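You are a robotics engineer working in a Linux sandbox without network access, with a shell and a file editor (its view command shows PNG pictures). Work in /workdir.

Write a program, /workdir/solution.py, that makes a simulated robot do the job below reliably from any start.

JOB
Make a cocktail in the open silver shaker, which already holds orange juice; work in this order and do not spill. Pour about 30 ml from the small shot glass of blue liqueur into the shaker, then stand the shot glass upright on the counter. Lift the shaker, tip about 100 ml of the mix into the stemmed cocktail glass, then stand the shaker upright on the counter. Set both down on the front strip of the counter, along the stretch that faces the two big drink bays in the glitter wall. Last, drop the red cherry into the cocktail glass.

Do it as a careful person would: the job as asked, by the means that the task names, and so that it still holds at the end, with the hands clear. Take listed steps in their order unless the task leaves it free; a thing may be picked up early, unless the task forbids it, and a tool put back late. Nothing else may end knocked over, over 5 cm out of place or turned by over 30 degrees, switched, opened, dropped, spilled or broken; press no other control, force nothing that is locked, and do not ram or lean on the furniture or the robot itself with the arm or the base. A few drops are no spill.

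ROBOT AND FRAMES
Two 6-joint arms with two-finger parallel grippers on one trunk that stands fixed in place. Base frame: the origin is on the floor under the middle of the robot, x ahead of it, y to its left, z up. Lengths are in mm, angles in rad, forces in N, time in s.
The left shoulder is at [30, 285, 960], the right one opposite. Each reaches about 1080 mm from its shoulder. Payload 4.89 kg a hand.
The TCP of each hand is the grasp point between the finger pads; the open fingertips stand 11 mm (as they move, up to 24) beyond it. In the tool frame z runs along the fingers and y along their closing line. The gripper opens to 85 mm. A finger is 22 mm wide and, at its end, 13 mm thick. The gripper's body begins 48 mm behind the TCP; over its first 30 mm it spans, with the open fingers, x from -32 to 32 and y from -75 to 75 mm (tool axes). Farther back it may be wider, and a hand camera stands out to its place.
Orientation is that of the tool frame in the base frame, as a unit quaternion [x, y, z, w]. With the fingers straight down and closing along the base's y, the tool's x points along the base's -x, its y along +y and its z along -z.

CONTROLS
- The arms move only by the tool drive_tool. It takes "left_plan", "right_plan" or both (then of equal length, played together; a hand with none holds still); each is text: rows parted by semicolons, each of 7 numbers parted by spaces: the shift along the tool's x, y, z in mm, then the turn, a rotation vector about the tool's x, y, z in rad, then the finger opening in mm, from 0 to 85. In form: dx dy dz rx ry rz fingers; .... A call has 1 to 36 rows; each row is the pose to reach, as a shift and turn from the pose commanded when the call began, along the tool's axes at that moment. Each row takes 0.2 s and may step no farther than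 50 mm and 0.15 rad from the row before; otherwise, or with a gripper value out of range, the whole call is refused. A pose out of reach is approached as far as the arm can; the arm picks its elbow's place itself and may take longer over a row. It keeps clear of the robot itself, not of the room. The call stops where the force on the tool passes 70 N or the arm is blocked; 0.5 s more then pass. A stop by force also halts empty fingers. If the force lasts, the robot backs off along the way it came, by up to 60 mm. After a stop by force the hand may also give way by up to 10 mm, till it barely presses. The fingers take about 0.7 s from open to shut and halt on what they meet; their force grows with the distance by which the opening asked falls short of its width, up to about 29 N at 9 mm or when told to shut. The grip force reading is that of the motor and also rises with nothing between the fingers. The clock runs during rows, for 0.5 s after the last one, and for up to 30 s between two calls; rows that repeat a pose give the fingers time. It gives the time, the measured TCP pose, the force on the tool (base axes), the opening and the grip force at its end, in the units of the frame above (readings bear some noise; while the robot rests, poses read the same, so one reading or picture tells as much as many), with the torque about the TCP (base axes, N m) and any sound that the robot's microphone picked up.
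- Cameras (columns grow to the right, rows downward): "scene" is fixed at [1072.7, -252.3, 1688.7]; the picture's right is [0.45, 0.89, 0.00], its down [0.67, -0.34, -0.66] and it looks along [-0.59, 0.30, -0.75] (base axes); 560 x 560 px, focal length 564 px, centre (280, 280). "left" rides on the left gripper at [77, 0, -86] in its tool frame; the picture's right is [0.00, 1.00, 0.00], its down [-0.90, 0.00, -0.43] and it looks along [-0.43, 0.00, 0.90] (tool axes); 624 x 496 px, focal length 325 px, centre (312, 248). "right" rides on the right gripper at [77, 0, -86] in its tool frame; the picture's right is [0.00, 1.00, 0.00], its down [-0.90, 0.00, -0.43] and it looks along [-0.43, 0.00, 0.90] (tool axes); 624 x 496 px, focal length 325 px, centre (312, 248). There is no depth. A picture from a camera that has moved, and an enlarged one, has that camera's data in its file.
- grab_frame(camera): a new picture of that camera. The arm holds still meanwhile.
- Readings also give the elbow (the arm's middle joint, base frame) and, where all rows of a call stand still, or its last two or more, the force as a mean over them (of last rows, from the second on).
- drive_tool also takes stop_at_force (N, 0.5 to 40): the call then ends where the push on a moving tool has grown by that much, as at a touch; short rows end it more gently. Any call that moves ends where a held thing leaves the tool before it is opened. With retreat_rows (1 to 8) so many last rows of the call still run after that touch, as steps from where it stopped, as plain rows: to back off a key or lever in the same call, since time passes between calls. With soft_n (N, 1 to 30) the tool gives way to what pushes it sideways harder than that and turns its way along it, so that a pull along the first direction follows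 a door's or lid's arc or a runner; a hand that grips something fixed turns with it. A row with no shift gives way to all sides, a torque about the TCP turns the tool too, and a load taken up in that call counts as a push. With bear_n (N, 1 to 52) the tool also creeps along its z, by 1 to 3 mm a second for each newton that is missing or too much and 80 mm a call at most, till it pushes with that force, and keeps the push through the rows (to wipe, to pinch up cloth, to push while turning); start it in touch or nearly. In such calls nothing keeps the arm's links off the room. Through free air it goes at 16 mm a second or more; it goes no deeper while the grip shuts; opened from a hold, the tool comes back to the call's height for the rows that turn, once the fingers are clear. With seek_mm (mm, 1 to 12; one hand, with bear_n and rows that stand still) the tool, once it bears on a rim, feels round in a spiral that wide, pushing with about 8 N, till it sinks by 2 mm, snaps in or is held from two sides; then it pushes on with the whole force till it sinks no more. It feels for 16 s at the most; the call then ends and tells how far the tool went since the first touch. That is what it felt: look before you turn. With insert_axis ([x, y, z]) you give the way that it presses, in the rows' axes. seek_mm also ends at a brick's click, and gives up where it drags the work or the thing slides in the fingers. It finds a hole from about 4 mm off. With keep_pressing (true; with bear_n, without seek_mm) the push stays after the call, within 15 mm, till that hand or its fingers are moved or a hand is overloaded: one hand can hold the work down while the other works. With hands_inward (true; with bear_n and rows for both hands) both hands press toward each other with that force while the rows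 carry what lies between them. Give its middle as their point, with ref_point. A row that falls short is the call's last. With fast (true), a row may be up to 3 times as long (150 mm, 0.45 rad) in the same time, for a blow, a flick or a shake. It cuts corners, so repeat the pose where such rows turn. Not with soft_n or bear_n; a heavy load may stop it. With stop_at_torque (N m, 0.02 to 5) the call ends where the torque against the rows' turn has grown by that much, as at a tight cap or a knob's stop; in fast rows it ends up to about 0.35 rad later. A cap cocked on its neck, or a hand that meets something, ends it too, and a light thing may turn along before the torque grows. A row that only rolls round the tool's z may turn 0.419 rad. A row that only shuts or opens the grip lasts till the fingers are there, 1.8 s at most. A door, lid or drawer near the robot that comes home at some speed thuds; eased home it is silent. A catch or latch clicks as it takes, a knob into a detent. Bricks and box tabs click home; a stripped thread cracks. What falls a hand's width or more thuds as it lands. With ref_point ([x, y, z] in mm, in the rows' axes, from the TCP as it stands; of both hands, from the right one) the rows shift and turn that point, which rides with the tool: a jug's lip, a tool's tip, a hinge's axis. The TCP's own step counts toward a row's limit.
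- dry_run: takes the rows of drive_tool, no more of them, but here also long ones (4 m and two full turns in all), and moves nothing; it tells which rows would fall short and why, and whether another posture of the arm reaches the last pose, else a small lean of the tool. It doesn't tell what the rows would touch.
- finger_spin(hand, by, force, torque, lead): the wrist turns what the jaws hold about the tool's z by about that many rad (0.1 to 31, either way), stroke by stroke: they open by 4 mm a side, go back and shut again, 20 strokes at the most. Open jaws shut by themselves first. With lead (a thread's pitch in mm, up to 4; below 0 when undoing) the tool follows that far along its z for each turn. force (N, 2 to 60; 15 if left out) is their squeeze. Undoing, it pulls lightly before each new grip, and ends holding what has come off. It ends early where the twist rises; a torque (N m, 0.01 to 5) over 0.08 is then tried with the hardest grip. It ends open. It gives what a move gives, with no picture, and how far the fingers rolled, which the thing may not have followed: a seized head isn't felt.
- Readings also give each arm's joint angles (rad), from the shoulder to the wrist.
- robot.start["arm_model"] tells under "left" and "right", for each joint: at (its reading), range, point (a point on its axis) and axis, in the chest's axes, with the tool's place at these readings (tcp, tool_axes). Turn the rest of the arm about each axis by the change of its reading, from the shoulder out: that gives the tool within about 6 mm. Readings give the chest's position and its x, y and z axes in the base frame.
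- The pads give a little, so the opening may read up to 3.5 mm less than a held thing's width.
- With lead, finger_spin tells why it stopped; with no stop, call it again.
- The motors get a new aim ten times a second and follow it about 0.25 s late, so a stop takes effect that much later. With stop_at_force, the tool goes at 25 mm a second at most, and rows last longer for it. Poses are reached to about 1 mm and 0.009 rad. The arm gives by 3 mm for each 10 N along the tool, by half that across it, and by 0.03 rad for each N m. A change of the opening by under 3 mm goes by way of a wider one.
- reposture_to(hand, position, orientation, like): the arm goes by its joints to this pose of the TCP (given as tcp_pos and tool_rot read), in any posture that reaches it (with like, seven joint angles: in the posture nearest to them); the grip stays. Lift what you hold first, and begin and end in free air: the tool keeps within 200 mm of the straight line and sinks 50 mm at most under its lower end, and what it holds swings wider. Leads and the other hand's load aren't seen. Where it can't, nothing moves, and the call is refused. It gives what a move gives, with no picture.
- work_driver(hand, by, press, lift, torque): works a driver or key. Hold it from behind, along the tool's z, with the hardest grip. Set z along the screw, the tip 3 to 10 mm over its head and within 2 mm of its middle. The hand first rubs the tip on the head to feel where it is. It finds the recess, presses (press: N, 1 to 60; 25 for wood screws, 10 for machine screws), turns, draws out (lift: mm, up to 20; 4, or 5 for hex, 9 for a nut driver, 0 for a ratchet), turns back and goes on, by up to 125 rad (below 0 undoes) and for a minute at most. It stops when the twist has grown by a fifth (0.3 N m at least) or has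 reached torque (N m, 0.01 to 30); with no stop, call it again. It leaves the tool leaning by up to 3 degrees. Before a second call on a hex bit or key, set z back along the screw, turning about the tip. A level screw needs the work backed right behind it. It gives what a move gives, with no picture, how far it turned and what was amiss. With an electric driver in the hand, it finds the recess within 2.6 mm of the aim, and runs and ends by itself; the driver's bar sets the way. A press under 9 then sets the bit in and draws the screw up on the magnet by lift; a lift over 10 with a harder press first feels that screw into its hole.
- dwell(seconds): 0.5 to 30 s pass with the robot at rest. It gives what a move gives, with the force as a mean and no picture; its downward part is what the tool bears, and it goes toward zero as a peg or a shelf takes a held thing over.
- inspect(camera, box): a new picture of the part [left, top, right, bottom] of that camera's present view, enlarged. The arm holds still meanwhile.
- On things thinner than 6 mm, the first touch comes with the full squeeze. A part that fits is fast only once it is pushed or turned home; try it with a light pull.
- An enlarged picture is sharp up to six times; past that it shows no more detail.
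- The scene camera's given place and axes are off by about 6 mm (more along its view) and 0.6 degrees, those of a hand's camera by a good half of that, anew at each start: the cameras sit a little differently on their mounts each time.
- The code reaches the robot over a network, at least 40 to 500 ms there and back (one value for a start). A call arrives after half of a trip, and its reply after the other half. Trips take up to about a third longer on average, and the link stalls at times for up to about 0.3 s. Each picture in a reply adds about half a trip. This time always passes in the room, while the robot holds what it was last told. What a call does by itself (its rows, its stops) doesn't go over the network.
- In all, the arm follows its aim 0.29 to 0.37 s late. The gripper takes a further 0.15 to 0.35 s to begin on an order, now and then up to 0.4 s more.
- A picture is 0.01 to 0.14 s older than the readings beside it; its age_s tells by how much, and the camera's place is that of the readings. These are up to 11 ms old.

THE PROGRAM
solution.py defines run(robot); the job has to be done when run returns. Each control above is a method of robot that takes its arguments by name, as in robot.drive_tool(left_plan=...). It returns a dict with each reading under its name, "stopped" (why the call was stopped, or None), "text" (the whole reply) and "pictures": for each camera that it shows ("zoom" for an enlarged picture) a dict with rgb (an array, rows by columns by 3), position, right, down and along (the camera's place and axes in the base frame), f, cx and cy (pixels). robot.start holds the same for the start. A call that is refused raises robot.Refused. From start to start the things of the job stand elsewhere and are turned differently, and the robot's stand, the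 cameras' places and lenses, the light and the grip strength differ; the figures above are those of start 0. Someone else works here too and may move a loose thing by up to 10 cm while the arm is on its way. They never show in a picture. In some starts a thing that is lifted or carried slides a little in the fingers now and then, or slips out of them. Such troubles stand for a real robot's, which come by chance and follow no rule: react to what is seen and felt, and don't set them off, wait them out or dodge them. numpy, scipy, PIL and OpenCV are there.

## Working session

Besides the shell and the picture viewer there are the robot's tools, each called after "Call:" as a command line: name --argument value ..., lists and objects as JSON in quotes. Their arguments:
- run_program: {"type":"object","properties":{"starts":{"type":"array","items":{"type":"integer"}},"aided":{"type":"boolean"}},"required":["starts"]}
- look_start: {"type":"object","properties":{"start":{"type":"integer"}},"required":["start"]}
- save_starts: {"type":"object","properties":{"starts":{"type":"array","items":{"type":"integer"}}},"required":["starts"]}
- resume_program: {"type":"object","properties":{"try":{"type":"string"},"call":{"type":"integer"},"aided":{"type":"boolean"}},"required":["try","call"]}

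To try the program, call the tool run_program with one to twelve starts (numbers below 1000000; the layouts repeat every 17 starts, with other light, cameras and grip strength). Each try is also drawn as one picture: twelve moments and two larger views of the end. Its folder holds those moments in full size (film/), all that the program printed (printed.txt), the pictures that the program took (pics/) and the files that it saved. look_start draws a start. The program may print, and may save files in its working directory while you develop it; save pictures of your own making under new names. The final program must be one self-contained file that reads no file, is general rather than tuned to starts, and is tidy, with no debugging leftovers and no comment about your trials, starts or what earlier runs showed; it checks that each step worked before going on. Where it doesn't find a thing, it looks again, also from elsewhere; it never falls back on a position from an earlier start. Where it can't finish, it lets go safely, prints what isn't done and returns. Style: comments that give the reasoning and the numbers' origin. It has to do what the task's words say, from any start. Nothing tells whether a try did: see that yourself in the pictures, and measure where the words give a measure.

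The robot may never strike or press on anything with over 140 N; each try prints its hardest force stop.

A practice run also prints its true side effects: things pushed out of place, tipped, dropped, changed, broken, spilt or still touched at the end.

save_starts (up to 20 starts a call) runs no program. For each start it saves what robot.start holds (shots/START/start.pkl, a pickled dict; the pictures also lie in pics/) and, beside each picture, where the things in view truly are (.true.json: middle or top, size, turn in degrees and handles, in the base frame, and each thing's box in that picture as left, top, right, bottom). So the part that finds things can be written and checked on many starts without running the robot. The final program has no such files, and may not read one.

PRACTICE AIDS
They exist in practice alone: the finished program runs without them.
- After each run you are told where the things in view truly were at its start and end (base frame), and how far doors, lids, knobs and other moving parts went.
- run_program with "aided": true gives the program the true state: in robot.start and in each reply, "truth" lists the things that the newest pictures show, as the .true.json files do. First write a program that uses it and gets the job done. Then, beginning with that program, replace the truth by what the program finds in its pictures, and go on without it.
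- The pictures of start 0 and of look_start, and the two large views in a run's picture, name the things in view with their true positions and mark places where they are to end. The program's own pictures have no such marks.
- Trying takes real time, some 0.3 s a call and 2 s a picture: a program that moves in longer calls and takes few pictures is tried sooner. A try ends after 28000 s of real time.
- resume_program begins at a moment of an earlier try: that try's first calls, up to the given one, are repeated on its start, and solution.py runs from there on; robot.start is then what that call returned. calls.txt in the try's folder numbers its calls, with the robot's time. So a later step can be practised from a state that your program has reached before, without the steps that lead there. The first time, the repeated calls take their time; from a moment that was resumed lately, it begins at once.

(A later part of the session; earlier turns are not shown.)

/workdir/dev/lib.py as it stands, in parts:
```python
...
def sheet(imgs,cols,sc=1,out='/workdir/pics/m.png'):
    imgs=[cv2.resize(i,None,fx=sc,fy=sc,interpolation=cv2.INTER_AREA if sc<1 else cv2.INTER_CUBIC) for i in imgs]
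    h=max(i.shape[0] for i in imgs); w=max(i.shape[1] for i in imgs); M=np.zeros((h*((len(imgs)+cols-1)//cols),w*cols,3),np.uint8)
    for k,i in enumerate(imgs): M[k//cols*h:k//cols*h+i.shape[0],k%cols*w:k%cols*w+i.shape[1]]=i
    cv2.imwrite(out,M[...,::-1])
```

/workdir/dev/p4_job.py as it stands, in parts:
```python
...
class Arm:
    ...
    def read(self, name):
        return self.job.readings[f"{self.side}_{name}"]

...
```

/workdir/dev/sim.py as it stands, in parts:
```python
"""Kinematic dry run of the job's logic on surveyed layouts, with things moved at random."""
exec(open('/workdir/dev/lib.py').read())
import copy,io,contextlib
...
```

Call:
run_program --starts '[299,303,301,304,311,305,307,309,313,315,317,319]'

```text
start 299: the program ran to its end; ended at 238 s after 102 calls; force stops 0; side effects: none; picture: runs/022_start299/film.png
truly, at the start (base frame, mm): shot glass middle [805.0, 190.0, 850.0], turned 104.0 degrees; cocktail shaker middle [887.0, 3.0, 903.0], turned -156.0 degrees; bar counter front top [830.0, 300.0, 820.0], turned -90.0 degrees; cocktail glass middle [827.0, -227.0, 890.0], turned -16.0 degrees; cocktail cherry middle [799.0, -365.0, 829.0], turned -96.0 degrees
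truly, at the end (base frame, mm): shot glass middle [821.0, 226.0, 850.0], turned 27.0 degrees; cocktail shaker middle [880.0, -2.0, 903.0], turned -167.0 degrees; bar counter front top [830.0, 300.0, 820.0], turned -90.0 degrees; cocktail glass middle [827.0, -227.0, 890.0], turned -16.0 degrees; cocktail cherry middle [829.0, -221.0, 922.0], turned 156.0 degrees
truly, parts that move: soda button slides from 0 (shut) to 4 (open) mm: -0 at the start, -0 to -0 on the way, -0 at the end; top tool unit drawer slides from 0 (shut) to 475 (open) mm: 0 at the start, 0 to 0 on the way, 0 at the end; second tool unit drawer slides from 0 (shut) to 475 (open) mm: 0 at the start, 0 to 0 on the way, 0 at the end
Poured 31 ml of liqueur and 102 ml of the mix.

start 303: the program ran to its end; ended at 234 s after 107 calls; force stops 0; side effects: none; picture: runs/022_start303/film.png
truly, at the start (base frame, mm): shot glass middle [773.0, 295.0, 850.0], turned -13.0 degrees; cocktail shaker middle [830.0, 17.0, 903.0], turned -164.0 degrees; bar counter front top [830.0, 250.0, 820.0], turned -90.0 degrees; cocktail glass middle [760.0, -180.0, 890.0], turned -149.0 degrees; cocktail cherry middle [696.0, -294.0, 829.0], turned -176.0 degrees
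truly, at the end (base frame, mm): shot glass middle [817.0, 251.0, 850.0], turned 27.0 degrees; cocktail shaker middle [858.0, 23.0, 903.0], turned 178.0 degrees; bar counter front top [830.0, 250.0, 820.0], turned -90.0 degrees; cocktail glass middle [760.0, -180.0, 890.0], turned -149.0 degrees
truly, parts that move: top tool unit drawer slides from 0 (shut) to 475 (open) mm: 0 at the start, 0 to 0 on the way, 0 at the end; second tool unit drawer slides from 0 (shut) to 475 (open) mm: 0 at the start, 0 to 0 on the way, 0 at the end; left stock cupboard door turns from 0 (shut) to 108 (open) degrees: 0 at the start, 0 to 0 on the way, 0 at the end
Poured 29 ml of liqueur and 103 ml of the mix.

start 301: the program ran to its end; ended at 241 s after 105 calls; force stops 0; side effects: none; picture: runs/022_start301/film.png
truly, at the start (base frame, mm): shot glass middle [793.0, 428.0, 850.0], turned 33.0 degrees; cocktail shaker middle [737.0, 94.0, 903.0], turned -132.0 degrees; bar counter front top [830.0, 350.0, 820.0], turned -90.0 degrees; cocktail glass middle [767.0, -95.0, 890.0], turned -113.0 degrees; cocktail cherry middle [781.0, -245.0, 829.0], turned -45.0 degrees
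truly, at the end (base frame, mm): shot glass middle [722.0, 326.0, 850.0], turned 67.0 degrees; cocktail shaker middle [782.0, 149.0, 903.0], turned -144.0 degrees; bar counter front top [830.0, 350.0, 820.0], turned -90.0 degrees; cocktail glass middle [767.0, -95.0, 890.0], turned -113.0 degrees; cocktail cherry middle [764.0, -99.0, 922.0], turned 28.0 degrees
truly, parts that move: soda button slides from 0 (shut) to 4 (open) mm: -0 at the start, -0 to -0 on the way, -0 at the end; cola button slides from 0 (shut) to 4 (open) mm: -0 at the start, -0 to -0 on the way, -0 at the end; top tool unit drawer slides from 0 (shut) to 475 (open) mm: 0 at the start, 0 to 0 on the way, 0 at the end; second tool unit drawer slides from 0 (shut) to 475 (open) mm: 0 at the start, 0 to 0 on the way, 0 at the end; mixer main switch turns from 0 (shut) to 90 (open) degrees: 90 at the start, 90 to 90 on the way, 90 at the end
Poured 29 ml of liqueur and 97 ml of the mix.

start 304: the program ran to its end; ended at 227 s after 101 calls; force stops 0; side effects: none; picture: runs/022_start304/film.png
truly, at the start (base frame, mm): shot glass middle [713.0, 245.0, 850.0], turned -96.0 degrees; cocktail shaker middle [749.0, 330.0, 903.0], turned 173.0 degrees; bar counter front top [780.0, 300.0, 820.0], turned -90.0 degrees; cocktail glass middle [632.0, -206.0, 890.0], turned -111.0 degrees; cocktail cherry middle [777.0, -413.0, 829.0], turned -65.0 degrees
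truly, at the end (base frame, mm): shot glass middle [744.0, 98.0, 850.0], turned -85.0 degrees; cocktail shaker middle [667.0, 24.0, 903.0], turned 131.0 degrees; bar counter front top [780.0, 300.0, 820.0], turned -90.0 degrees; cocktail glass middle [632.0, -206.0, 890.0], turned -111.0 degrees; cocktail cherry middle [637.0, -217.0, 923.0], turned 13.0 degrees; soda button middle [715.0, -490.0, 861.0], slid to -0.0 (shut 0.0, open 4.0)
truly, parts that move: soda button slides from 0 (shut) to 4 (open) mm: -0 at the start, -0 to -0 on the way, -0 at the end; cola button slides from 0 (shut) to 4 (open) mm: -0 at the start, -0 to -0 on the way, -0 at the end; top tool unit drawer slides from 0 (shut) to 475 (open) mm: 0 at the start, 0 to 0 on the way, 0 at the end; second tool unit drawer slides from 0 (shut) to 475 (open) mm: 0 at the start, 0 to 0 on the way, 0 at the end; mixer main switch turns from 0 (shut) to 90 (open) degrees: 90 at the start, 90 to 90 on the way, 90 at the end; left stock cupboard door turns from 0 (shut) to 108 (open) degrees: 0 at the start, 0 to 0 on the way, 0 at the end
Poured 30 ml of liqueur and 100 ml of the mix.

start 311: the program ran to its end; ended at 222 s after 104 calls; force stops 0; side effects: none; picture: runs/022_start311/film.png
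truly, at the start (base frame, mm): shot glass middle [640.0, 118.0, 850.0], turned -176.0 degrees; cocktail shaker middle [712.0, -18.0, 903.0], turned 75.0 degrees; bar counter front top [780.0, 250.0, 820.0], turned -90.0 degrees; cocktail glass middle [641.0, -367.0, 890.0], turned 51.0 degrees; cocktail cherry middle [771.0, -285.0, 829.0], turned -31.0 degrees
truly, at the end (base frame, mm): shot glass middle [708.0, 228.0, 850.0], turned -105.0 degrees; cocktail shaker middle [669.0, -76.0, 903.0], turned 56.0 degrees; cocktail glass middle [641.0, -367.0, 890.0], turned 51.0 degrees
truly, parts that move: soda button slides from 0 (shut) to 4 (open) mm: -0 at the start, -0 to -0 on the way, -0 at the end; top tool unit drawer slides from 0 (shut) to 475 (open) mm: 0 at the start, 0 to 0 on the way, 0 at the end; second tool unit drawer slides from 0 (shut) to 475 (open) mm: 0 at the start, 0 to 0 on the way, 0 at the end; cola button slides from 0 (shut) to 4 (open) mm: -0 at the start, -0 to -0 on the way, -0 at the end; mixer main switch turns from 0 (shut) to 90 (open) degrees: 90 at the start, 90 to 90 on the way, 90 at the end; left stock cupboard door turns from 0 (shut) to 108 (open) degrees: 0 at the start, 0 to 0 on the way, 0 at the end
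Poured 29 ml of liqueur and 95 ml of the mix.

start 305: the program ran to its end; ended at 258 s after 111 calls; force stops 0; side effects: none; picture: runs/022_start305/film.png
truly, at the start (base frame, mm): shot glass middle [792.0, 227.0, 850.0], turned 69.0 degrees; cocktail shaker middle [702.0, -5.0, 903.0], turned 100.0 degrees; bar counter front top [780.0, 350.0, 820.0], turned -90.0 degrees; cocktail glass middle [788.0, -129.0, 890.0], turned -5.0 degrees; cocktail cherry middle [641.0, -361.0, 829.0], turned -73.0 degrees
truly, at the end (base frame, mm): shot glass middle [672.0, 225.0, 850.0], turned 127.0 degrees; cocktail shaker middle [732.0, 104.0, 903.0], turned 110.0 degrees; bar counter front top [780.0, 350.0, 820.0], turned -90.0 degrees; cocktail glass middle [788.0, -129.0, 890.0], turned -5.0 degrees; soda button middle [715.0, -440.0, 861.0], slid to -0.0 (shut 0.0, open 4.0); cola button middle [715.0, -499.0, 861.0], slid to -0.0 (shut 0.0, open 4.0)
truly, parts that move: soda button slides from 0 (shut) to 4 (open) mm: -0 at the start, -0 to -0 on the way, -0 at the end; mixer main switch turns from 0 (shut) to 90 (open) degrees: 90 at the start, 90 to 90 on the way, 90 at the end; cola button slides from 0 (shut) to 4 (open) mm: -0 at the start, -0 to -0 on the way, -0 at the end; top tool unit drawer slides from 0 (shut) to 475 (open) mm: 0 at the start, 0 to 0 on the way, 0 at the end; second tool unit drawer slides from 0 (shut) to 475 (open) mm: 0 at the start, 0 to 0 on the way, 0 at the end
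Poured 30 ml of liqueur and 100 ml of the mix.

start 307: the program ran to its end; ended at 240 s after 107 calls; force stops 0; side effects: none; picture: runs/022_start307/film.png
truly, at the start (base frame, mm): shot glass middle [663.0, 138.0, 850.0], turned 85.0 degrees; cocktail shaker middle [748.0, 130.0, 903.0], turned -173.0 degrees; bar counter front top [780.0, 300.0, 820.0], turned -90.0 degrees; cocktail glass middle [668.0, -259.0, 890.0], turned -45.0 degrees; cocktail cherry middle [634.0, -125.0, 829.0], turned -2.0 degrees
truly, at the end (base frame, mm): shot glass middle [668.0, 350.0, 850.0], turned 146.0 degrees; cocktail shaker middle [809.0, 23.0, 903.0], turned 161.0 degrees; bar counter front top [780.0, 300.0, 820.0], turned -90.0 degrees; cocktail glass middle [668.0, -259.0, 890.0], turned -45.0 degrees; cocktail cherry middle [668.0, -264.0, 922.0], turned -9.0 degrees; soda button middle [715.0, -490.0, 861.0], slid to -0.0 (shut 0.0, open 4.0)
truly, parts that move: soda button slides from 0 (shut) to 4 (open) mm: -0 at the start, -0 to -0 on the way, -0 at the end; cola button slides from 0 (shut) to 4 (open) mm: -0 at the start, -0 to -0 on the way, -0 at the end; top tool unit drawer slides from 0 (shut) to 475 (open) mm: 0 at the start, 0 to 0 on the way, 0 at the end; second tool unit drawer slides from 0 (shut) to 475 (open) mm: 0 at the start, 0 to 0 on the way, 0 at the end; left stock cupboard door turns from 0 (shut) to 108 (open) degrees: 0 at the start, 0 to 0 on the way, 0 at the end
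Poured 29 ml of liqueur and 100 ml of the mix.

start 309: the program ran to its end; ended at 230 s after 101 calls; force stops 0; side effects: none; picture: runs/022_start309/film.png
truly, at the start (base frame, mm): shot glass middle [628.0, 301.0, 850.0], turned 71.0 degrees; cocktail shaker middle [902.0, 147.0, 903.0], turned 92.0 degrees; bar counter front top [780.0, 300.0, 820.0], turned -90.0 degrees; cocktail glass middle [698.0, -219.0, 890.0], turned -84.0 degrees; cocktail cherry middle [834.0, -210.0, 829.0], turned 137.0 degrees
truly, at the end (base frame, mm): shot glass middle [689.0, 52.0, 850.0], turned 124.0 degrees; cocktail shaker middle [787.0, 123.0, 903.0], turned 65.0 degrees; bar counter front top [780.0, 300.0, 820.0], turned -90.0 degrees; cocktail glass middle [698.0, -219.0, 890.0], turned -84.0 degrees; cocktail cherry middle [689.0, -215.0, 922.0], turned 104.0 degrees; soda button middle [715.0, -490.0, 861.0], slid to -0.0 (shut 0.0, open 4.0)
truly, parts that move: soda button slides from 0 (shut) to 4 (open) mm: -0 at the start, -0 to -0 on the way, -0 at the end; cola button slides from 0 (shut) to 4 (open) mm: -0 at the start, -0 to -0 on the way, -0 at the end; top tool unit drawer slides from 0 (shut) to 475 (open) mm: 0 at the start, 0 to 0 on the way, 0 at the end; second tool unit drawer slides from 0 (shut) to 475 (open) mm: 0 at the start, 0 to 0 on the way, 0 at the end
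Poured 30 ml of liqueur and 103 ml of the mix.

start 313: the program ran to its end; ended at 242 s after 101 calls; force stops 0; side effects: none; picture: runs/022_start313/film.png
truly, at the start (base frame, mm): shot glass middle [937.0, 146.0, 850.0], turned 178.0 degrees; cocktail shaker middle [650.0, -7.0, 903.0], turned -139.0 degrees; bar counter front top [780.0, 250.0, 820.0], turned -90.0 degrees; cocktail glass middle [634.0, -213.0, 890.0], turned 85.0 degrees; cocktail cherry middle [839.0, -246.0, 829.0], turned 85.0 degrees
truly, at the end (base frame, mm): cocktail shaker middle [772.0, 49.0, 903.0], turned -131.0 degrees; cocktail glass middle [634.0, -213.0, 890.0], turned 85.0 degrees; cocktail cherry middle [632.0, -226.0, 924.0], turned 86.0 degrees
truly, parts that move: soda button slides from 0 (shut) to 4 (open) mm: -0 at the start, -0 to -0 on the way, -0 at the end; top tool unit drawer slides from 0 (shut) to 475 (open) mm: 0 at the start, 0 to 0 on the way, 0 at the end; second tool unit drawer slides from 0 (shut) to 475 (open) mm: 0 at the start, 0 to 0 on the way, 0 at the end; cola button slides from 0 (shut) to 4 (open) mm: -0 at the start, -0 to -0 on the way, -0 at the end; mixer main switch turns from 0 (shut) to 90 (open) degrees: 90 at the start, 90 to 90 on the way, 90 at the end
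Poured 29 ml of liqueur and 103 ml of the mix.

start 315: the program ran to its end; ended at 297 s after 114 calls; force stops 0; side effects: none; picture: runs/022_start315/film.png
truly, at the start (base frame, mm): shot glass middle [618.0, 220.0, 850.0], turned 79.0 degrees; cocktail shaker middle [716.0, 10.0, 903.0], turned 160.0 degrees; bar counter front top [780.0, 250.0, 820.0], turned -90.0 degrees; cocktail glass middle [785.0, -350.0, 890.0], turned 95.0 degrees; cocktail cherry middle [824.0, -85.0, 829.0], turned -56.0 degrees
truly, at the end (base frame, mm): shot glass middle [716.0, 250.0, 850.0], turned 138.0 degrees; cocktail shaker middle [674.0, 102.0, 903.0], turned 159.0 degrees; bar counter front top [780.0, 250.0, 820.0], turned -90.0 degrees; cocktail glass middle [785.0, -350.0, 890.0], turned 95.0 degrees
truly, parts that move: soda button slides from 0 (shut) to 4 (open) mm: -0 at the start, -0 to -0 on the way, -0 at the end; top tool unit drawer slides from 0 (shut) to 475 (open) mm: 0 at the start, 0 to 0 on the way, 0 at the end; second tool unit drawer slides from 0 (shut) to 475 (open) mm: 0 at the start, 0 to 0 on the way, 0 at the end; cola button slides from 0 (shut) to 4 (open) mm: -0 at the start, -0 to -0 on the way, -0 at the end; mixer main switch turns from 0 (shut) to 90 (open) degrees: 90 at the start, 90 to 90 on the way, 90 at the end
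Poured 31 ml of liqueur and 102 ml of the mix.

start 317: the program ran to its end; ended at 246 s after 107 calls; force stops 0; side effects: none; picture: runs/022_start317/film.png
truly, at the start (base frame, mm): shot glass middle [760.0, 505.0, 850.0], turned -110.0 degrees; cocktail shaker middle [819.0, 67.0, 903.0], turned 176.0 degrees; bar counter front top [830.0, 250.0, 820.0], turned -90.0 degrees; cocktail glass middle [717.0, -66.0, 890.0], turned 131.0 degrees; cocktail cherry middle [850.0, -312.0, 829.0], turned 145.0 degrees
truly, at the end (base frame, mm): shot glass middle [720.0, 276.0, 850.0], turned -69.0 degrees; cocktail shaker middle [781.0, 150.0, 903.0], turned -180.0 degrees; bar counter front top [830.0, 250.0, 820.0], turned -90.0 degrees; cocktail glass middle [717.0, -66.0, 890.0], turned 131.0 degrees
truly, parts that move: top tool unit drawer slides from 0 (shut) to 475 (open) mm: 0 at the start, 0 to 0 on the way, 0 at the end
Poured 29 ml of liqueur and 100 ml of the mix.

start 319: the program ran to its end; ended at 228 s after 102 calls; force stops 0; side effects: none; picture: runs/022_start319/film.png
truly, at the start (base frame, mm): shot glass middle [693.0, 286.0, 850.0], turned 151.0 degrees; cocktail shaker middle [629.0, 123.0, 903.0], turned 30.0 degrees; bar counter front top [780.0, 350.0, 820.0], turned -90.0 degrees; cocktail glass middle [624.0, -51.0, 890.0], turned -95.0 degrees; cocktail cherry middle [711.0, -81.0, 829.0], turned -44.0 degrees
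truly, at the end (base frame, mm): shot glass middle [671.0, 350.0, 850.0], turned 151.0 degrees; cocktail shaker middle [732.0, 149.0, 903.0], turned 17.0 degrees; bar counter front top [780.0, 350.0, 820.0], turned -90.0 degrees; cocktail glass middle [624.0, -51.0, 890.0], turned -95.0 degrees; cocktail cherry middle [632.0, -53.0, 922.0], turned -98.0 degrees; soda button middle [715.0, -440.0, 861.0], slid to -0.0 (shut 0.0, open 4.0); cola button middle [715.0, -499.0, 861.0], slid to -0.0 (shut 0.0, open 4.0)
truly, parts that move: soda button slides from 0 (shut) to 4 (open) mm: -0 at the start, -0 to -0 on the way, -0 at the end; cola button slides from 0 (shut) to 4 (open) mm: -0 at the start, -0 to -0 on the way, -0 at the end; mixer main switch turns from 0 (shut) to 90 (open) degrees: 90 at the start, 90 to 90 on the way, 90 at the end; top tool unit drawer slides from 0 (shut) to 475 (open) mm: 0 at the start, 0 to 0 on the way, 0 at the end; second tool unit drawer slides from 0 (shut) to 475 (open) mm: 0 at the start, 0 to 0 on the way, 0 at the end
Poured 32 ml of liqueur and 102 ml of the mix.
```

View /workdir/runs/022_start315/film.png

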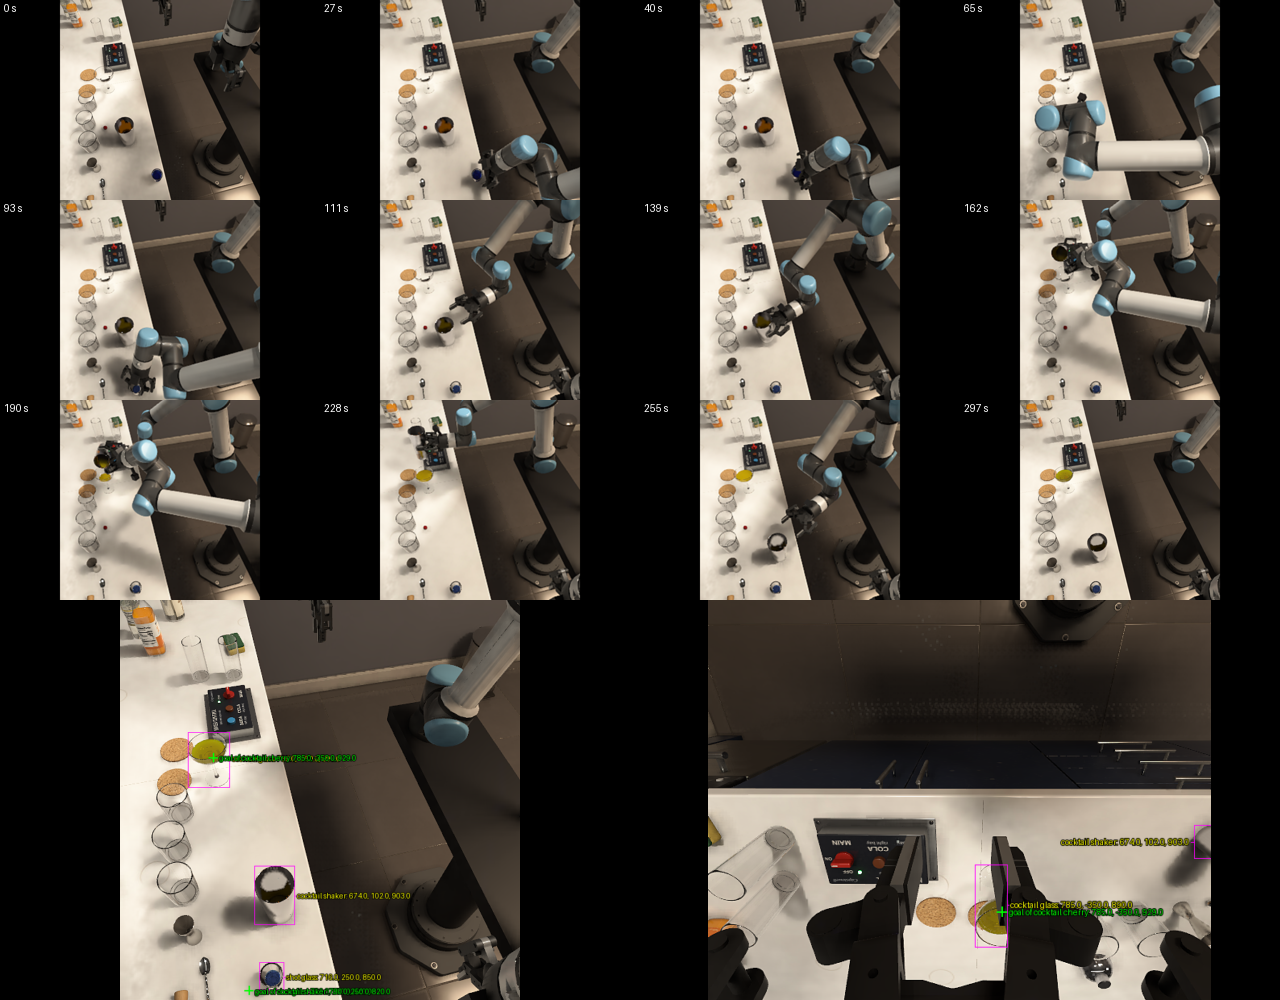

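```bash
cd /workdir; ls runs/022_start315 runs/022_start315/film; ls runs/022_start315/pics | tail -12; tail -14 runs/022_start315/calls.txt | cut -c1-140
```

```text
runs/022_start315:
calls.txt
film
film.png
pics
printed.txt
solution.py

runs/022_start315/film:
00_0s.png
01_27s.png
02_40s.png
03_65s.png
04_93s.png
05_111s.png
06_139s.png
07_162s.png
08_190s.png
09_228s.png
10_255s.png
11_297s.png
128_right.json
128_right.png
130_right.json
130_right.png
133_right.json
133_right.png
135_right.json
135_right.png
138_right.json
138_right.png
141_right.json
141_right.png
101 271.9 s grab_frame
102 274.4 s drive_tool
103 274.7 s grab_frame
104 277.4 s drive_tool
105 279.3 s drive_tool
106 279.5 s grab_frame
107 283.3 s drive_tool
108 283.6 s grab_frame
109 288.0 s drive_tool
110 288.3 s grab_frame
111 290.9 s drive_tool
112 293.0 s drive_tool
113 293.3 s grab_frame
114 297.1 s drive_tool
```

```bash
cd /workdir && cat > dev/t_end.py <<'E'
exec(open('/workdir/dev/lib.py').read())
imgs=[]
for run in sys.argv[1:]:
    fs=sorted(glob.glob(f'/workdir/runs/{run}/pics/*.png'),key=lambda f:int(os.path.basename(f).split('_')[0]))[-2:]
    for f in fs:
        i=cv2.imread(f)[...,::-1][150:496,130:494].copy(); cv2.putText(i,run[9:],(5,20),0,.7,(0,255,0),2); imgs.append(i)
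sheet(imgs,4,.8)
E
python3 dev/t_end.py 022_start303 022_start311 022_start305 022_start315 022_start317 022_start313
```

```text
(no output)
```

View /workdir/pics/m.png

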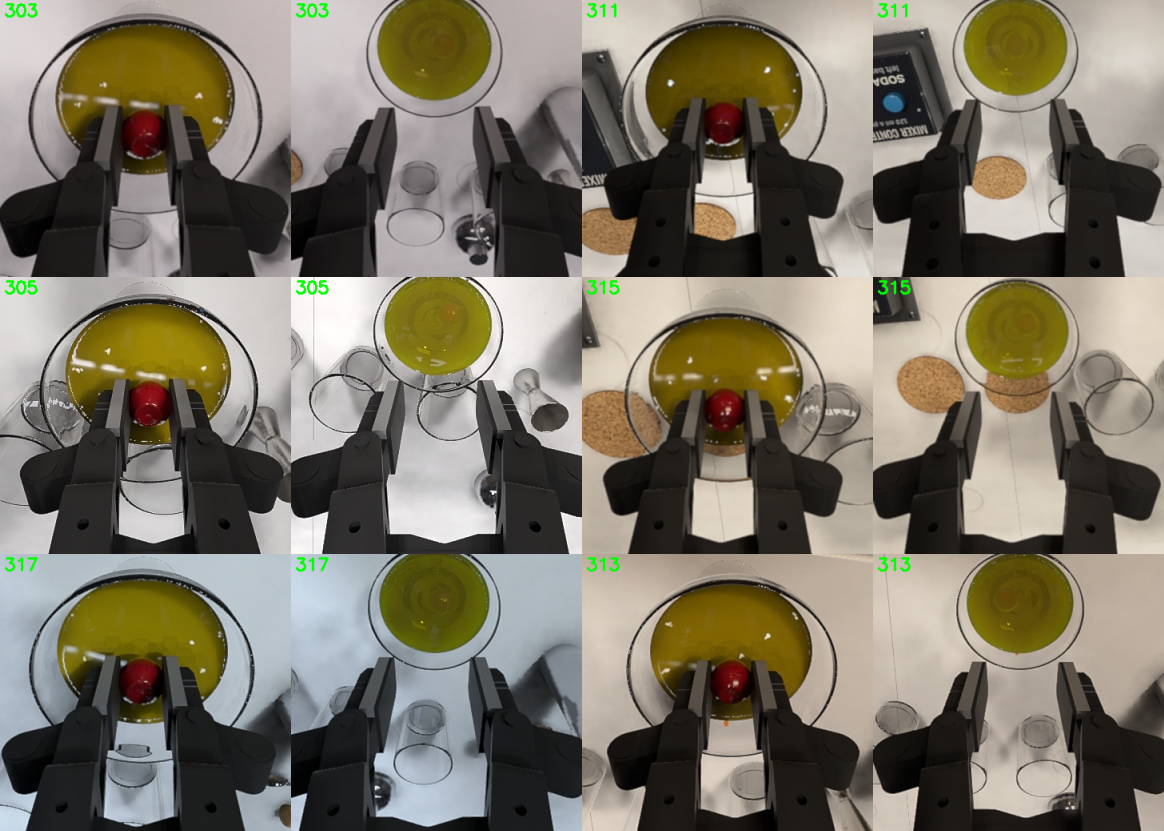

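View /workdir/runs/022_start313/film.png

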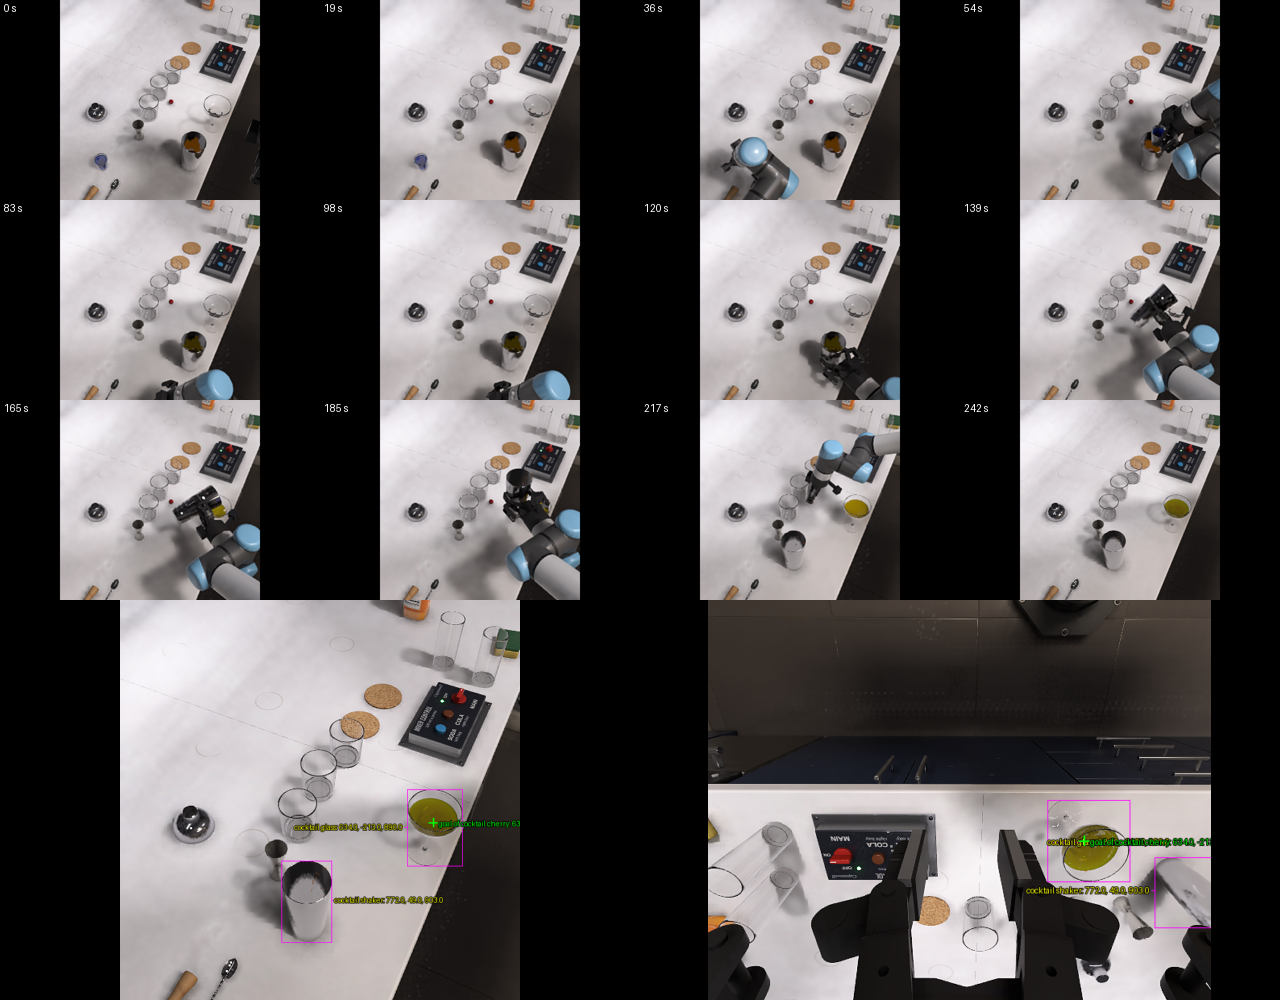

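```bash
cd /workdir && ls runs/022_start313/pics/*.png | xargs -n1 basename | sort -n | tr '\n' ' '; python3 - <<'E'
exec(open('/workdir/dev/lib.py').read())
fs=sorted(glob.glob('runs/022_start313/pics/*_left.png'),key=lambda f:int(os.path.basename(f).split('_')[0]))
for f in fs[9:15]:
    j=json.load(open(f[:-3]+'json')); print(f,np.round(j['position']))
E
```

```text
000_left.png 000_right.png 000_scene.png 002_left.png 003_right.png 006_left.png 007_right.png 009_left.png 010_right.png 015_left.png 017_left.png 020_left.png 024_left.png 025_left.png 028_left.png 031_left.png 038_left.png 041_left.png 047_left.png 053_left.png 055_left.png 061_left.png 064_zoom.png 067_left.png 070_left.png 071_zoom.png 073_left.png 074_zoom.png 077_left.png 078_zoom.png 081_left.png 082_zoom.png 084_left.png 085_zoom.png 088_left.png 089_zoom.png 092_left.png 093_zoom.png 097_zoom.png 100_left.png 107_left.png 110_right.png 113_right.png 115_right.png 118_right.png 120_right.png 123_right.png 126_right.png runs/022_start313/pics/028_left.png [ 535.  -47. 1118.]
runs/022_start313/pics/031_left.png [ 536.  -47. 1057.]
runs/022_start313/pics/038_left.png [ 536.  -47. 1098.]
runs/022_start313/pics/041_left.png [568. 189. 946.]
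runs/022_start313/pics/047_left.png [532. 176. 951.]
runs/022_start313/pics/053_left.png [ 508.   61. 1082.]
```

Call:
run_program --starts '[1003,1005,1007,1009,1011,1004,1006,1008,1013,1015,1017,1019]'

```text
start 1003: the program ran to its end; ended at 225 s after 107 calls; force stops 0; side effects: none; picture: runs/023_start1003/film.png
truly, at the start (base frame, mm): shot glass middle [620.0, 270.0, 850.0], turned -95.0 degrees; cocktail shaker middle [631.0, 150.0, 903.0], turned 101.0 degrees; bar counter front top [780.0, 300.0, 820.0], turned -90.0 degrees; cocktail glass middle [717.0, -71.0, 890.0], turned 85.0 degrees; cocktail cherry middle [745.0, -190.0, 829.0], turned 44.0 degrees
truly, at the end (base frame, mm): shot glass middle [674.0, 375.0, 850.0], turned -91.0 degrees; cocktail shaker middle [772.0, 199.0, 903.0], turned 79.0 degrees; bar counter front top [780.0, 300.0, 820.0], turned -90.0 degrees; cocktail glass middle [717.0, -71.0, 890.0], turned 85.0 degrees; cocktail cherry middle [710.0, -67.0, 922.0], turned 11.0 degrees; soda button middle [715.0, -490.0, 861.0], slid to -0.0 (shut 0.0, open 4.0)
truly, parts that move: soda button slides from 0 (shut) to 4 (open) mm: -0 at the start, -0 to -0 on the way, -0 at the end; cola button slides from 0 (shut) to 4 (open) mm: -0 at the start, -0 to -0 on the way, -0 at the end; top tool unit drawer slides from 0 (shut) to 475 (open) mm: 0 at the start, 0 to 0 on the way, 0 at the end; second tool unit drawer slides from 0 (shut) to 475 (open) mm: 0 at the start, 0 to 0 on the way, 0 at the end
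Poured 29 ml of liqueur and 100 ml of the mix.

start 1005: the program ran to its end; ended at 267 s after 99 calls; force stops 0; side effects: none; picture: runs/023_start1005/film.png
truly, at the start (base frame, mm): shot glass middle [724.0, 185.0, 850.0], turned 174.0 degrees; cocktail shaker middle [567.0, 3.0, 903.0], turned 103.0 degrees; bar counter front top [730.0, 300.0, 820.0], turned -90.0 degrees; cocktail glass middle [706.0, -120.0, 890.0], turned -1.0 degrees; cocktail cherry middle [547.0, -195.0, 829.0], turned -82.0 degrees
truly, at the end (base frame, mm): shot glass middle [640.0, 226.0, 850.0], turned 170.0 degrees; cocktail shaker middle [641.0, 99.0, 903.0], turned 113.0 degrees; bar counter front top [730.0, 300.0, 820.0], turned -90.0 degrees; cocktail glass middle [706.0, -120.0, 890.0], turned -1.0 degrees; soda button middle [665.0, -490.0, 861.0], slid to -0.0 (shut 0.0, open 4.0); cola button middle [665.0, -549.0, 861.0], slid to -0.0 (shut 0.0, open 4.0); bar spoon middle [805.0, 360.0, 824.0], turned -88.0 degrees; mixer main switch middle [660.0, -622.0, 866.0], turned to 90.0 degrees (shut 0.0, open 90.0)
truly, parts that move: soda button slides from 0 (shut) to 4 (open) mm: -0 at the start, -0 to -0 on the way, -0 at the end; cola button slides from 0 (shut) to 4 (open) mm: -0 at the start, -0 to -0 on the way, -0 at the end; top tool unit drawer slides from 0 (shut) to 475 (open) mm: 0 at the start, 0 to 0 on the way, 0 at the end; second tool unit drawer slides from 0 (shut) to 475 (open) mm: 0 at the start, 0 to 0 on the way, 0 at the end; mixer main switch turns from 0 (shut) to 90 (open) degrees: 90 at the start, 90 to 90 on the way, 90 at the end; left stock cupboard door turns from 0 (shut) to 108 (open) degrees: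 0 at the start, 0 to 0 on the way, 0 at the end
Poured 31 ml of liqueur and 95 ml of the mix.

start 1007: the program ran to its end; ended at 242 s after 103 calls; force stops 0; side effects: none; picture: runs/023_start1007/film.png
truly, at the start (base frame, mm): shot glass middle [792.0, 314.0, 850.0], turned 24.0 degrees; cocktail shaker middle [645.0, 182.0, 903.0], turned 156.0 degrees; bar counter front top [780.0, 350.0, 820.0], turned -90.0 degrees; cocktail glass middle [617.0, -43.0, 890.0], turned 87.0 degrees; cocktail cherry middle [620.0, -217.0, 829.0], turned -89.0 degrees
truly, at the end (base frame, mm): shot glass middle [729.0, 401.0, 850.0], turned 29.0 degrees; cocktail shaker middle [748.0, 251.0, 903.0], turned 162.0 degrees; bar counter front top [780.0, 350.0, 820.0], turned -90.0 degrees; cocktail glass middle [617.0, -43.0, 890.0], turned 87.0 degrees; soda button middle [715.0, -440.0, 861.0], slid to -0.0 (shut 0.0, open 4.0); cola button middle [715.0, -499.0, 861.0], slid to -0.0 (shut 0.0, open 4.0)
truly, parts that move: soda button slides from 0 (shut) to 4 (open) mm: -0 at the start, -0 to -0 on the way, -0 at the end; cola button slides from 0 (shut) to 4 (open) mm: -0 at the start, -0 to -0 on the way, -0 at the end; mixer main switch turns from 0 (shut) to 90 (open) degrees: 90 at the start, 90 to 90 on the way, 90 at the end; top tool unit drawer slides from 0 (shut) to 475 (open) mm: 0 at the start, 0 to 0 on the way, 0 at the end; second tool unit drawer slides from 0 (shut) to 475 (open) mm: 0 at the start, 0 to 0 on the way, 0 at the end; left stock cupboard door turns from 0 (shut) to 108 (open) degrees: 0 at the start, 0 to 0 on the way, 0 at the end
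Poured 30 ml of liqueur and 94 ml of the mix.

start 1009: the program ran to its end; ended at 237 s after 101 calls; force stops 0; side effects: none; picture: runs/023_start1009/film.png
truly, at the start (base frame, mm): shot glass middle [748.0, 269.0, 850.0], turned -143.0 degrees; cocktail shaker middle [632.0, 91.0, 903.0], turned 37.0 degrees; bar counter front top [780.0, 300.0, 820.0], turned -90.0 degrees; cocktail glass middle [717.0, -143.0, 890.0], turned -14.0 degrees; cocktail cherry middle [785.0, -297.0, 829.0], turned -12.0 degrees
truly, at the end (base frame, mm): shot glass middle [735.0, 300.0, 850.0], turned -145.0 degrees; cocktail shaker middle [774.0, 73.0, 903.0], turned 24.0 degrees; bar counter front top [780.0, 300.0, 820.0], turned -90.0 degrees; cocktail glass middle [717.0, -143.0, 890.0], turned -14.0 degrees; cocktail cherry middle [718.0, -150.0, 922.0], turned 5.0 degrees; soda button middle [715.0, -490.0, 861.0], slid to -0.0 (shut 0.0, open 4.0)
truly, parts that move: cola button slides from 0 (shut) to 4 (open) mm: -0 at the start, -0 to -0 on the way, -0 at the end; soda button slides from 0 (shut) to 4 (open) mm: -0 at the start, -0 to -0 on the way, -0 at the end; top tool unit drawer slides from 0 (shut) to 475 (open) mm: 0 at the start, 0 to 0 on the way, 0 at the end; second tool unit drawer slides from 0 (shut) to 475 (open) mm: 0 at the start, 0 to 0 on the way, 0 at the end
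Poured 30 ml of liqueur and 98 ml of the mix.

start 1011: the program ran to its end; ended at 248 s after 114 calls; force stops 0; side effects: spilled 18 ml or g; something was spilt; picture: runs/023_start1011/film.png
truly, at the start (base frame, mm): shot glass middle [709.0, 222.0, 850.0], turned -99.0 degrees; cocktail shaker middle [820.0, 102.0, 903.0], turned 76.0 degrees; bar counter front top [830.0, 350.0, 820.0], turned -90.0 degrees; cocktail glass middle [694.0, -197.0, 890.0], turned 144.0 degrees; cocktail cherry middle [917.0, -262.0, 829.0], turned 92.0 degrees
truly, at the end (base frame, mm): shot glass middle [758.0, 326.0, 850.0], turned -50.0 degrees; cocktail shaker middle [817.0, -2.0, 903.0], turned 55.0 degrees; cocktail glass middle [694.0, -197.0, 890.0], turned 144.0 degrees; cocktail cherry middle [690.0, -211.0, 923.0], turned 52.0 degrees
truly, parts that move: soda button slides from 0 (shut) to 4 (open) mm: -0 at the start, -0 to -0 on the way, -0 at the end; cola button slides from 0 (shut) to 4 (open) mm: -0 at the start, -0 to -0 on the way, -0 at the end; top tool unit drawer slides from 0 (shut) to 475 (open) mm: 0 at the start, 0 to 0 on the way, 0 at the end; second tool unit drawer slides from 0 (shut) to 475 (open) mm: 0 at the start, 0 to 0 on the way, 0 at the end; mixer main switch turns from 0 (shut) to 90 (open) degrees: 90 at the start, 90 to 90 on the way, 90 at the end
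Trying again: the shot glass slipped out.
Poured 30 ml of liqueur and 102 ml of the mix.

start 1004: the program ran to its end; ended at 274 s after 107 calls; force stops 0; side effects: none; picture: runs/023_start1004/film.png
truly, at the start (base frame, mm): shot glass middle [663.0, 138.0, 850.0], turned 85.0 degrees; cocktail shaker middle [748.0, 130.0, 903.0], turned -173.0 degrees; bar counter front top [780.0, 300.0, 820.0], turned -90.0 degrees; cocktail glass middle [668.0, -259.0, 890.0], turned -45.0 degrees; cocktail cherry middle [634.0, -125.0, 829.0], turned -2.0 degrees
truly, at the end (base frame, mm): shot glass middle [670.0, 351.0, 850.0], turned 147.0 degrees; cocktail shaker middle [809.0, 24.0, 903.0], turned 160.0 degrees; bar counter front top [780.0, 300.0, 820.0], turned -90.0 degrees; cocktail glass middle [668.0, -259.0, 890.0], turned -45.0 degrees; cocktail cherry middle [668.0, -272.0, 923.0], turned -17.0 degrees; soda button middle [715.0, -490.0, 861.0], slid to -0.0 (shut 0.0, open 4.0)
truly, parts that move: soda button slides from 0 (shut) to 4 (open) mm: -0 at the start, -0 to -0 on the way, -0 at the end; cola button slides from 0 (shut) to 4 (open) mm: -0 at the start, -0 to -0 on the way, -0 at the end; top tool unit drawer slides from 0 (shut) to 475 (open) mm: 0 at the start, 0 to 0 on the way, 0 at the end; second tool unit drawer slides from 0 (shut) to 475 (open) mm: 0 at the start, 0 to 0 on the way, 0 at the end
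Poured 30 ml of liqueur and 102 ml of the mix.

start 1006: the program ran to its end; ended at 225 s after 98 calls; force stops 0; side effects: none; picture: runs/023_start1006/film.png
truly, at the start (base frame, mm): shot glass middle [628.0, 301.0, 850.0], turned 71.0 degrees; cocktail shaker middle [902.0, 147.0, 903.0], turned 92.0 degrees; bar counter front top [780.0, 300.0, 820.0], turned -90.0 degrees; cocktail glass middle [698.0, -219.0, 890.0], turned -84.0 degrees; cocktail cherry middle [834.0, -210.0, 829.0], turned 137.0 degrees
truly, at the end (base frame, mm): shot glass middle [707.0, 25.0, 850.0], turned 121.0 degrees; cocktail shaker middle [808.0, 99.0, 903.0], turned 66.0 degrees; bar counter front top [780.0, 300.0, 820.0], turned -90.0 degrees; cocktail glass middle [698.0, -219.0, 890.0], turned -84.0 degrees; cocktail cherry middle [688.0, -217.0, 922.0], turned 106.0 degrees; soda button middle [715.0, -490.0, 861.0], slid to -0.0 (shut 0.0, open 4.0)
truly, parts that move: soda button slides from 0 (shut) to 4 (open) mm: -0 at the start, -0 to -0 on the way, -0 at the end; cola button slides from 0 (shut) to 4 (open) mm: -0 at the start, -0 to -0 on the way, -0 at the end; top tool unit drawer slides from 0 (shut) to 475 (open) mm: 0 at the start, 0 to 0 on the way, 0 at the end; second tool unit drawer slides from 0 (shut) to 475 (open) mm: 0 at the start, 0 to 0 on the way, 0 at the end
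Poured 30 ml of liqueur and 97 ml of the mix.

start 1008: the program ran to its end; ended at 245 s after 102 calls; force stops 0; side effects: none; picture: runs/023_start1008/film.png
truly, at the start (base frame, mm): shot glass middle [640.0, 118.0, 850.0], turned -176.0 degrees; cocktail shaker middle [712.0, -18.0, 903.0], turned 75.0 degrees; bar counter front top [780.0, 250.0, 820.0], turned -90.0 degrees; cocktail glass middle [641.0, -367.0, 890.0], turned 51.0 degrees; cocktail cherry middle [771.0, -285.0, 829.0], turned -31.0 degrees
truly, at the end (base frame, mm): shot glass middle [711.0, 225.0, 850.0], turned -109.0 degrees; cocktail shaker middle [665.0, -68.0, 903.0], turned 83.0 degrees; cocktail glass middle [641.0, -367.0, 890.0], turned 51.0 degrees
truly, parts that move: soda button slides from 0 (shut) to 4 (open) mm: -0 at the start, -0 to -0 on the way, -0 at the end; top tool unit drawer slides from 0 (shut) to 475 (open) mm: 0 at the start, 0 to 0 on the way, 0 at the end; second tool unit drawer slides from 0 (shut) to 475 (open) mm: 0 at the start, 0 to 0 on the way, 0 at the end; cola button slides from 0 (shut) to 4 (open) mm: -0 at the start, -0 to -0 on the way, -0 at the end; mixer main switch turns from 0 (shut) to 90 (open) degrees: 90 at the start, 90 to 90 on the way, 90 at the end; left stock cupboard door turns from 0 (shut) to 108 (open) degrees: 0 at the start, 0 to 0 on the way, 0 at the end
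Poured 29 ml of liqueur and 97 ml of the mix.

start 1013: the program ran to its end; ended at 238 s after 102 calls; force stops 0; side effects: none; picture: runs/023_start1013/film.png
truly, at the start (base frame, mm): shot glass middle [805.0, 190.0, 850.0], turned 104.0 degrees; cocktail shaker middle [887.0, 3.0, 903.0], turned -156.0 degrees; bar counter front top [830.0, 300.0, 820.0], turned -90.0 degrees; cocktail glass middle [827.0, -227.0, 890.0], turned -16.0 degrees; cocktail cherry middle [799.0, -365.0, 829.0], turned -96.0 degrees
truly, at the end (base frame, mm): shot glass middle [732.0, 175.0, 850.0], turned 138.0 degrees; cocktail shaker middle [869.0, 1.0, 903.0], turned -160.0 degrees; bar counter front top [830.0, 300.0, 820.0], turned -90.0 degrees; cocktail glass middle [827.0, -227.0, 890.0], turned -16.0 degrees
truly, parts that move: soda button slides from 0 (shut) to 4 (open) mm: -0 at the start, -0 to -0 on the way, -0 at the end; top tool unit drawer slides from 0 (shut) to 475 (open) mm: 0 at the start, 0 to 0 on the way, 0 at the end; second tool unit drawer slides from 0 (shut) to 475 (open) mm: 0 at the start, 0 to 0 on the way, 0 at the end
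Poured 31 ml of liqueur and 100 ml of the mix.

start 1015: the program ran to its end; ended at 230 s after 108 calls; force stops 0; side effects: none; picture: runs/023_start1015/film.png
truly, at the start (base frame, mm): shot glass middle [793.0, 428.0, 850.0], turned 33.0 degrees; cocktail shaker middle [737.0, 94.0, 903.0], turned -132.0 degrees; bar counter front top [830.0, 350.0, 820.0], turned -90.0 degrees; cocktail glass middle [767.0, -95.0, 890.0], turned -113.0 degrees; cocktail cherry middle [781.0, -245.0, 829.0], turned -45.0 degrees
truly, at the end (base frame, mm): shot glass middle [723.0, 326.0, 850.0], turned 67.0 degrees; cocktail shaker middle [744.0, 149.0, 903.0], turned -144.0 degrees; bar counter front top [830.0, 350.0, 820.0], turned -90.0 degrees; cocktail glass middle [767.0, -95.0, 890.0], turned -113.0 degrees; cocktail cherry middle [764.0, -86.0, 922.0], turned -25.0 degrees
truly, parts that move: soda button slides from 0 (shut) to 4 (open) mm: -0 at the start, -0 to -0 on the way, -0 at the end; cola button slides from 0 (shut) to 4 (open) mm: -0 at the start, -0 to -0 on the way, -0 at the end; top tool unit drawer slides from 0 (shut) to 475 (open) mm: 0 at the start, 0 to 0 on the way, 0 at the end; second tool unit drawer slides from 0 (shut) to 475 (open) mm: 0 at the start, 0 to 0 on the way, 0 at the end
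Poured 29 ml of liqueur and 98 ml of the mix.

start 1017: the program ran to its end; ended at 249 s after 117 calls; force stops 0; side effects: none; picture: runs/023_start1017/film.png
truly, at the start (base frame, mm): shot glass middle [773.0, 295.0, 850.0], turned -13.0 degrees; cocktail shaker middle [830.0, 17.0, 903.0], turned -163.0 degrees; bar counter front top [830.0, 250.0, 820.0], turned -90.0 degrees; cocktail glass middle [760.0, -180.0, 890.0], turned -149.0 degrees; cocktail cherry middle [696.0, -294.0, 829.0], turned -176.0 degrees
truly, at the end (base frame, mm): shot glass middle [837.0, 247.0, 850.0], turned 29.0 degrees; cocktail shaker middle [882.0, 24.0, 903.0], turned -178.0 degrees; bar counter front top [830.0, 250.0, 820.0], turned -90.0 degrees; cocktail glass middle [760.0, -180.0, 890.0], turned -149.0 degrees
truly, parts that move: top tool unit drawer slides from 0 (shut) to 475 (open) mm: 0 at the start, 0 to 0 on the way, 0 at the end; second tool unit drawer slides from 0 (shut) to 475 (open) mm: 0 at the start, 0 to 0 on the way, 0 at the end; left stock cupboard door turns from 0 (shut) to 108 (open) degrees: 0 at the start, 0 to 0 on the way, 0 at the end; soda button slides from 0 (shut) to 4 (open) mm: -0 at the start, -0 to -0 on the way, -0 at the end; cola button slides from 0 (shut) to 4 (open) mm: -0 at the start, -0 to -0 on the way, -0 at the end; mixer main switch turns from 0 (shut) to 90 (open) degrees: 90 at the start, 90 to 90 on the way, 90 at the end
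Poured 34 ml of liqueur and 98 ml of the mix.

start 1019: the program ran to its end; ended at 245 s after 106 calls; force stops 0; side effects: none; picture: runs/023_start1019/film.png
truly, at the start (base frame, mm): shot glass middle [792.0, 227.0, 850.0], turned 69.0 degrees; cocktail shaker middle [702.0, -5.0, 903.0], turned 100.0 degrees; bar counter front top [780.0, 350.0, 820.0], turned -90.0 degrees; cocktail glass middle [788.0, -129.0, 890.0], turned -5.0 degrees; cocktail cherry middle [641.0, -361.0, 829.0], turned -73.0 degrees
truly, at the end (base frame, mm): shot glass middle [694.0, 226.0, 850.0], turned 126.0 degrees; cocktail shaker middle [755.0, 100.0, 903.0], turned 110.0 degrees; bar counter front top [780.0, 350.0, 820.0], turned -90.0 degrees; cocktail glass middle [788.0, -129.0, 890.0], turned -5.0 degrees; soda button middle [715.0, -440.0, 861.0], slid to -0.0 (shut 0.0, open 4.0); cola button middle [715.0, -499.0, 861.0], slid to -0.0 (shut 0.0, open 4.0)
truly, parts that move: soda button slides from 0 (shut) to 4 (open) mm: -0 at the start, -0 to -0 on the way, -0 at the end; cola button slides from 0 (shut) to 4 (open) mm: -0 at the start, -0 to -0 on the way, -0 at the end; mixer main switch turns from 0 (shut) to 90 (open) degrees: 90 at the start, 90 to 90 on the way, 90 at the end; top tool unit drawer slides from 0 (shut) to 475 (open) mm: 0 at the start, 0 to 0 on the way, 0 at the end; second tool unit drawer slides from 0 (shut) to 475 (open) mm: 0 at the start, 0 to 0 on the way, 0 at the end
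Poured 31 ml of liqueur and 103 ml of the mix.
```

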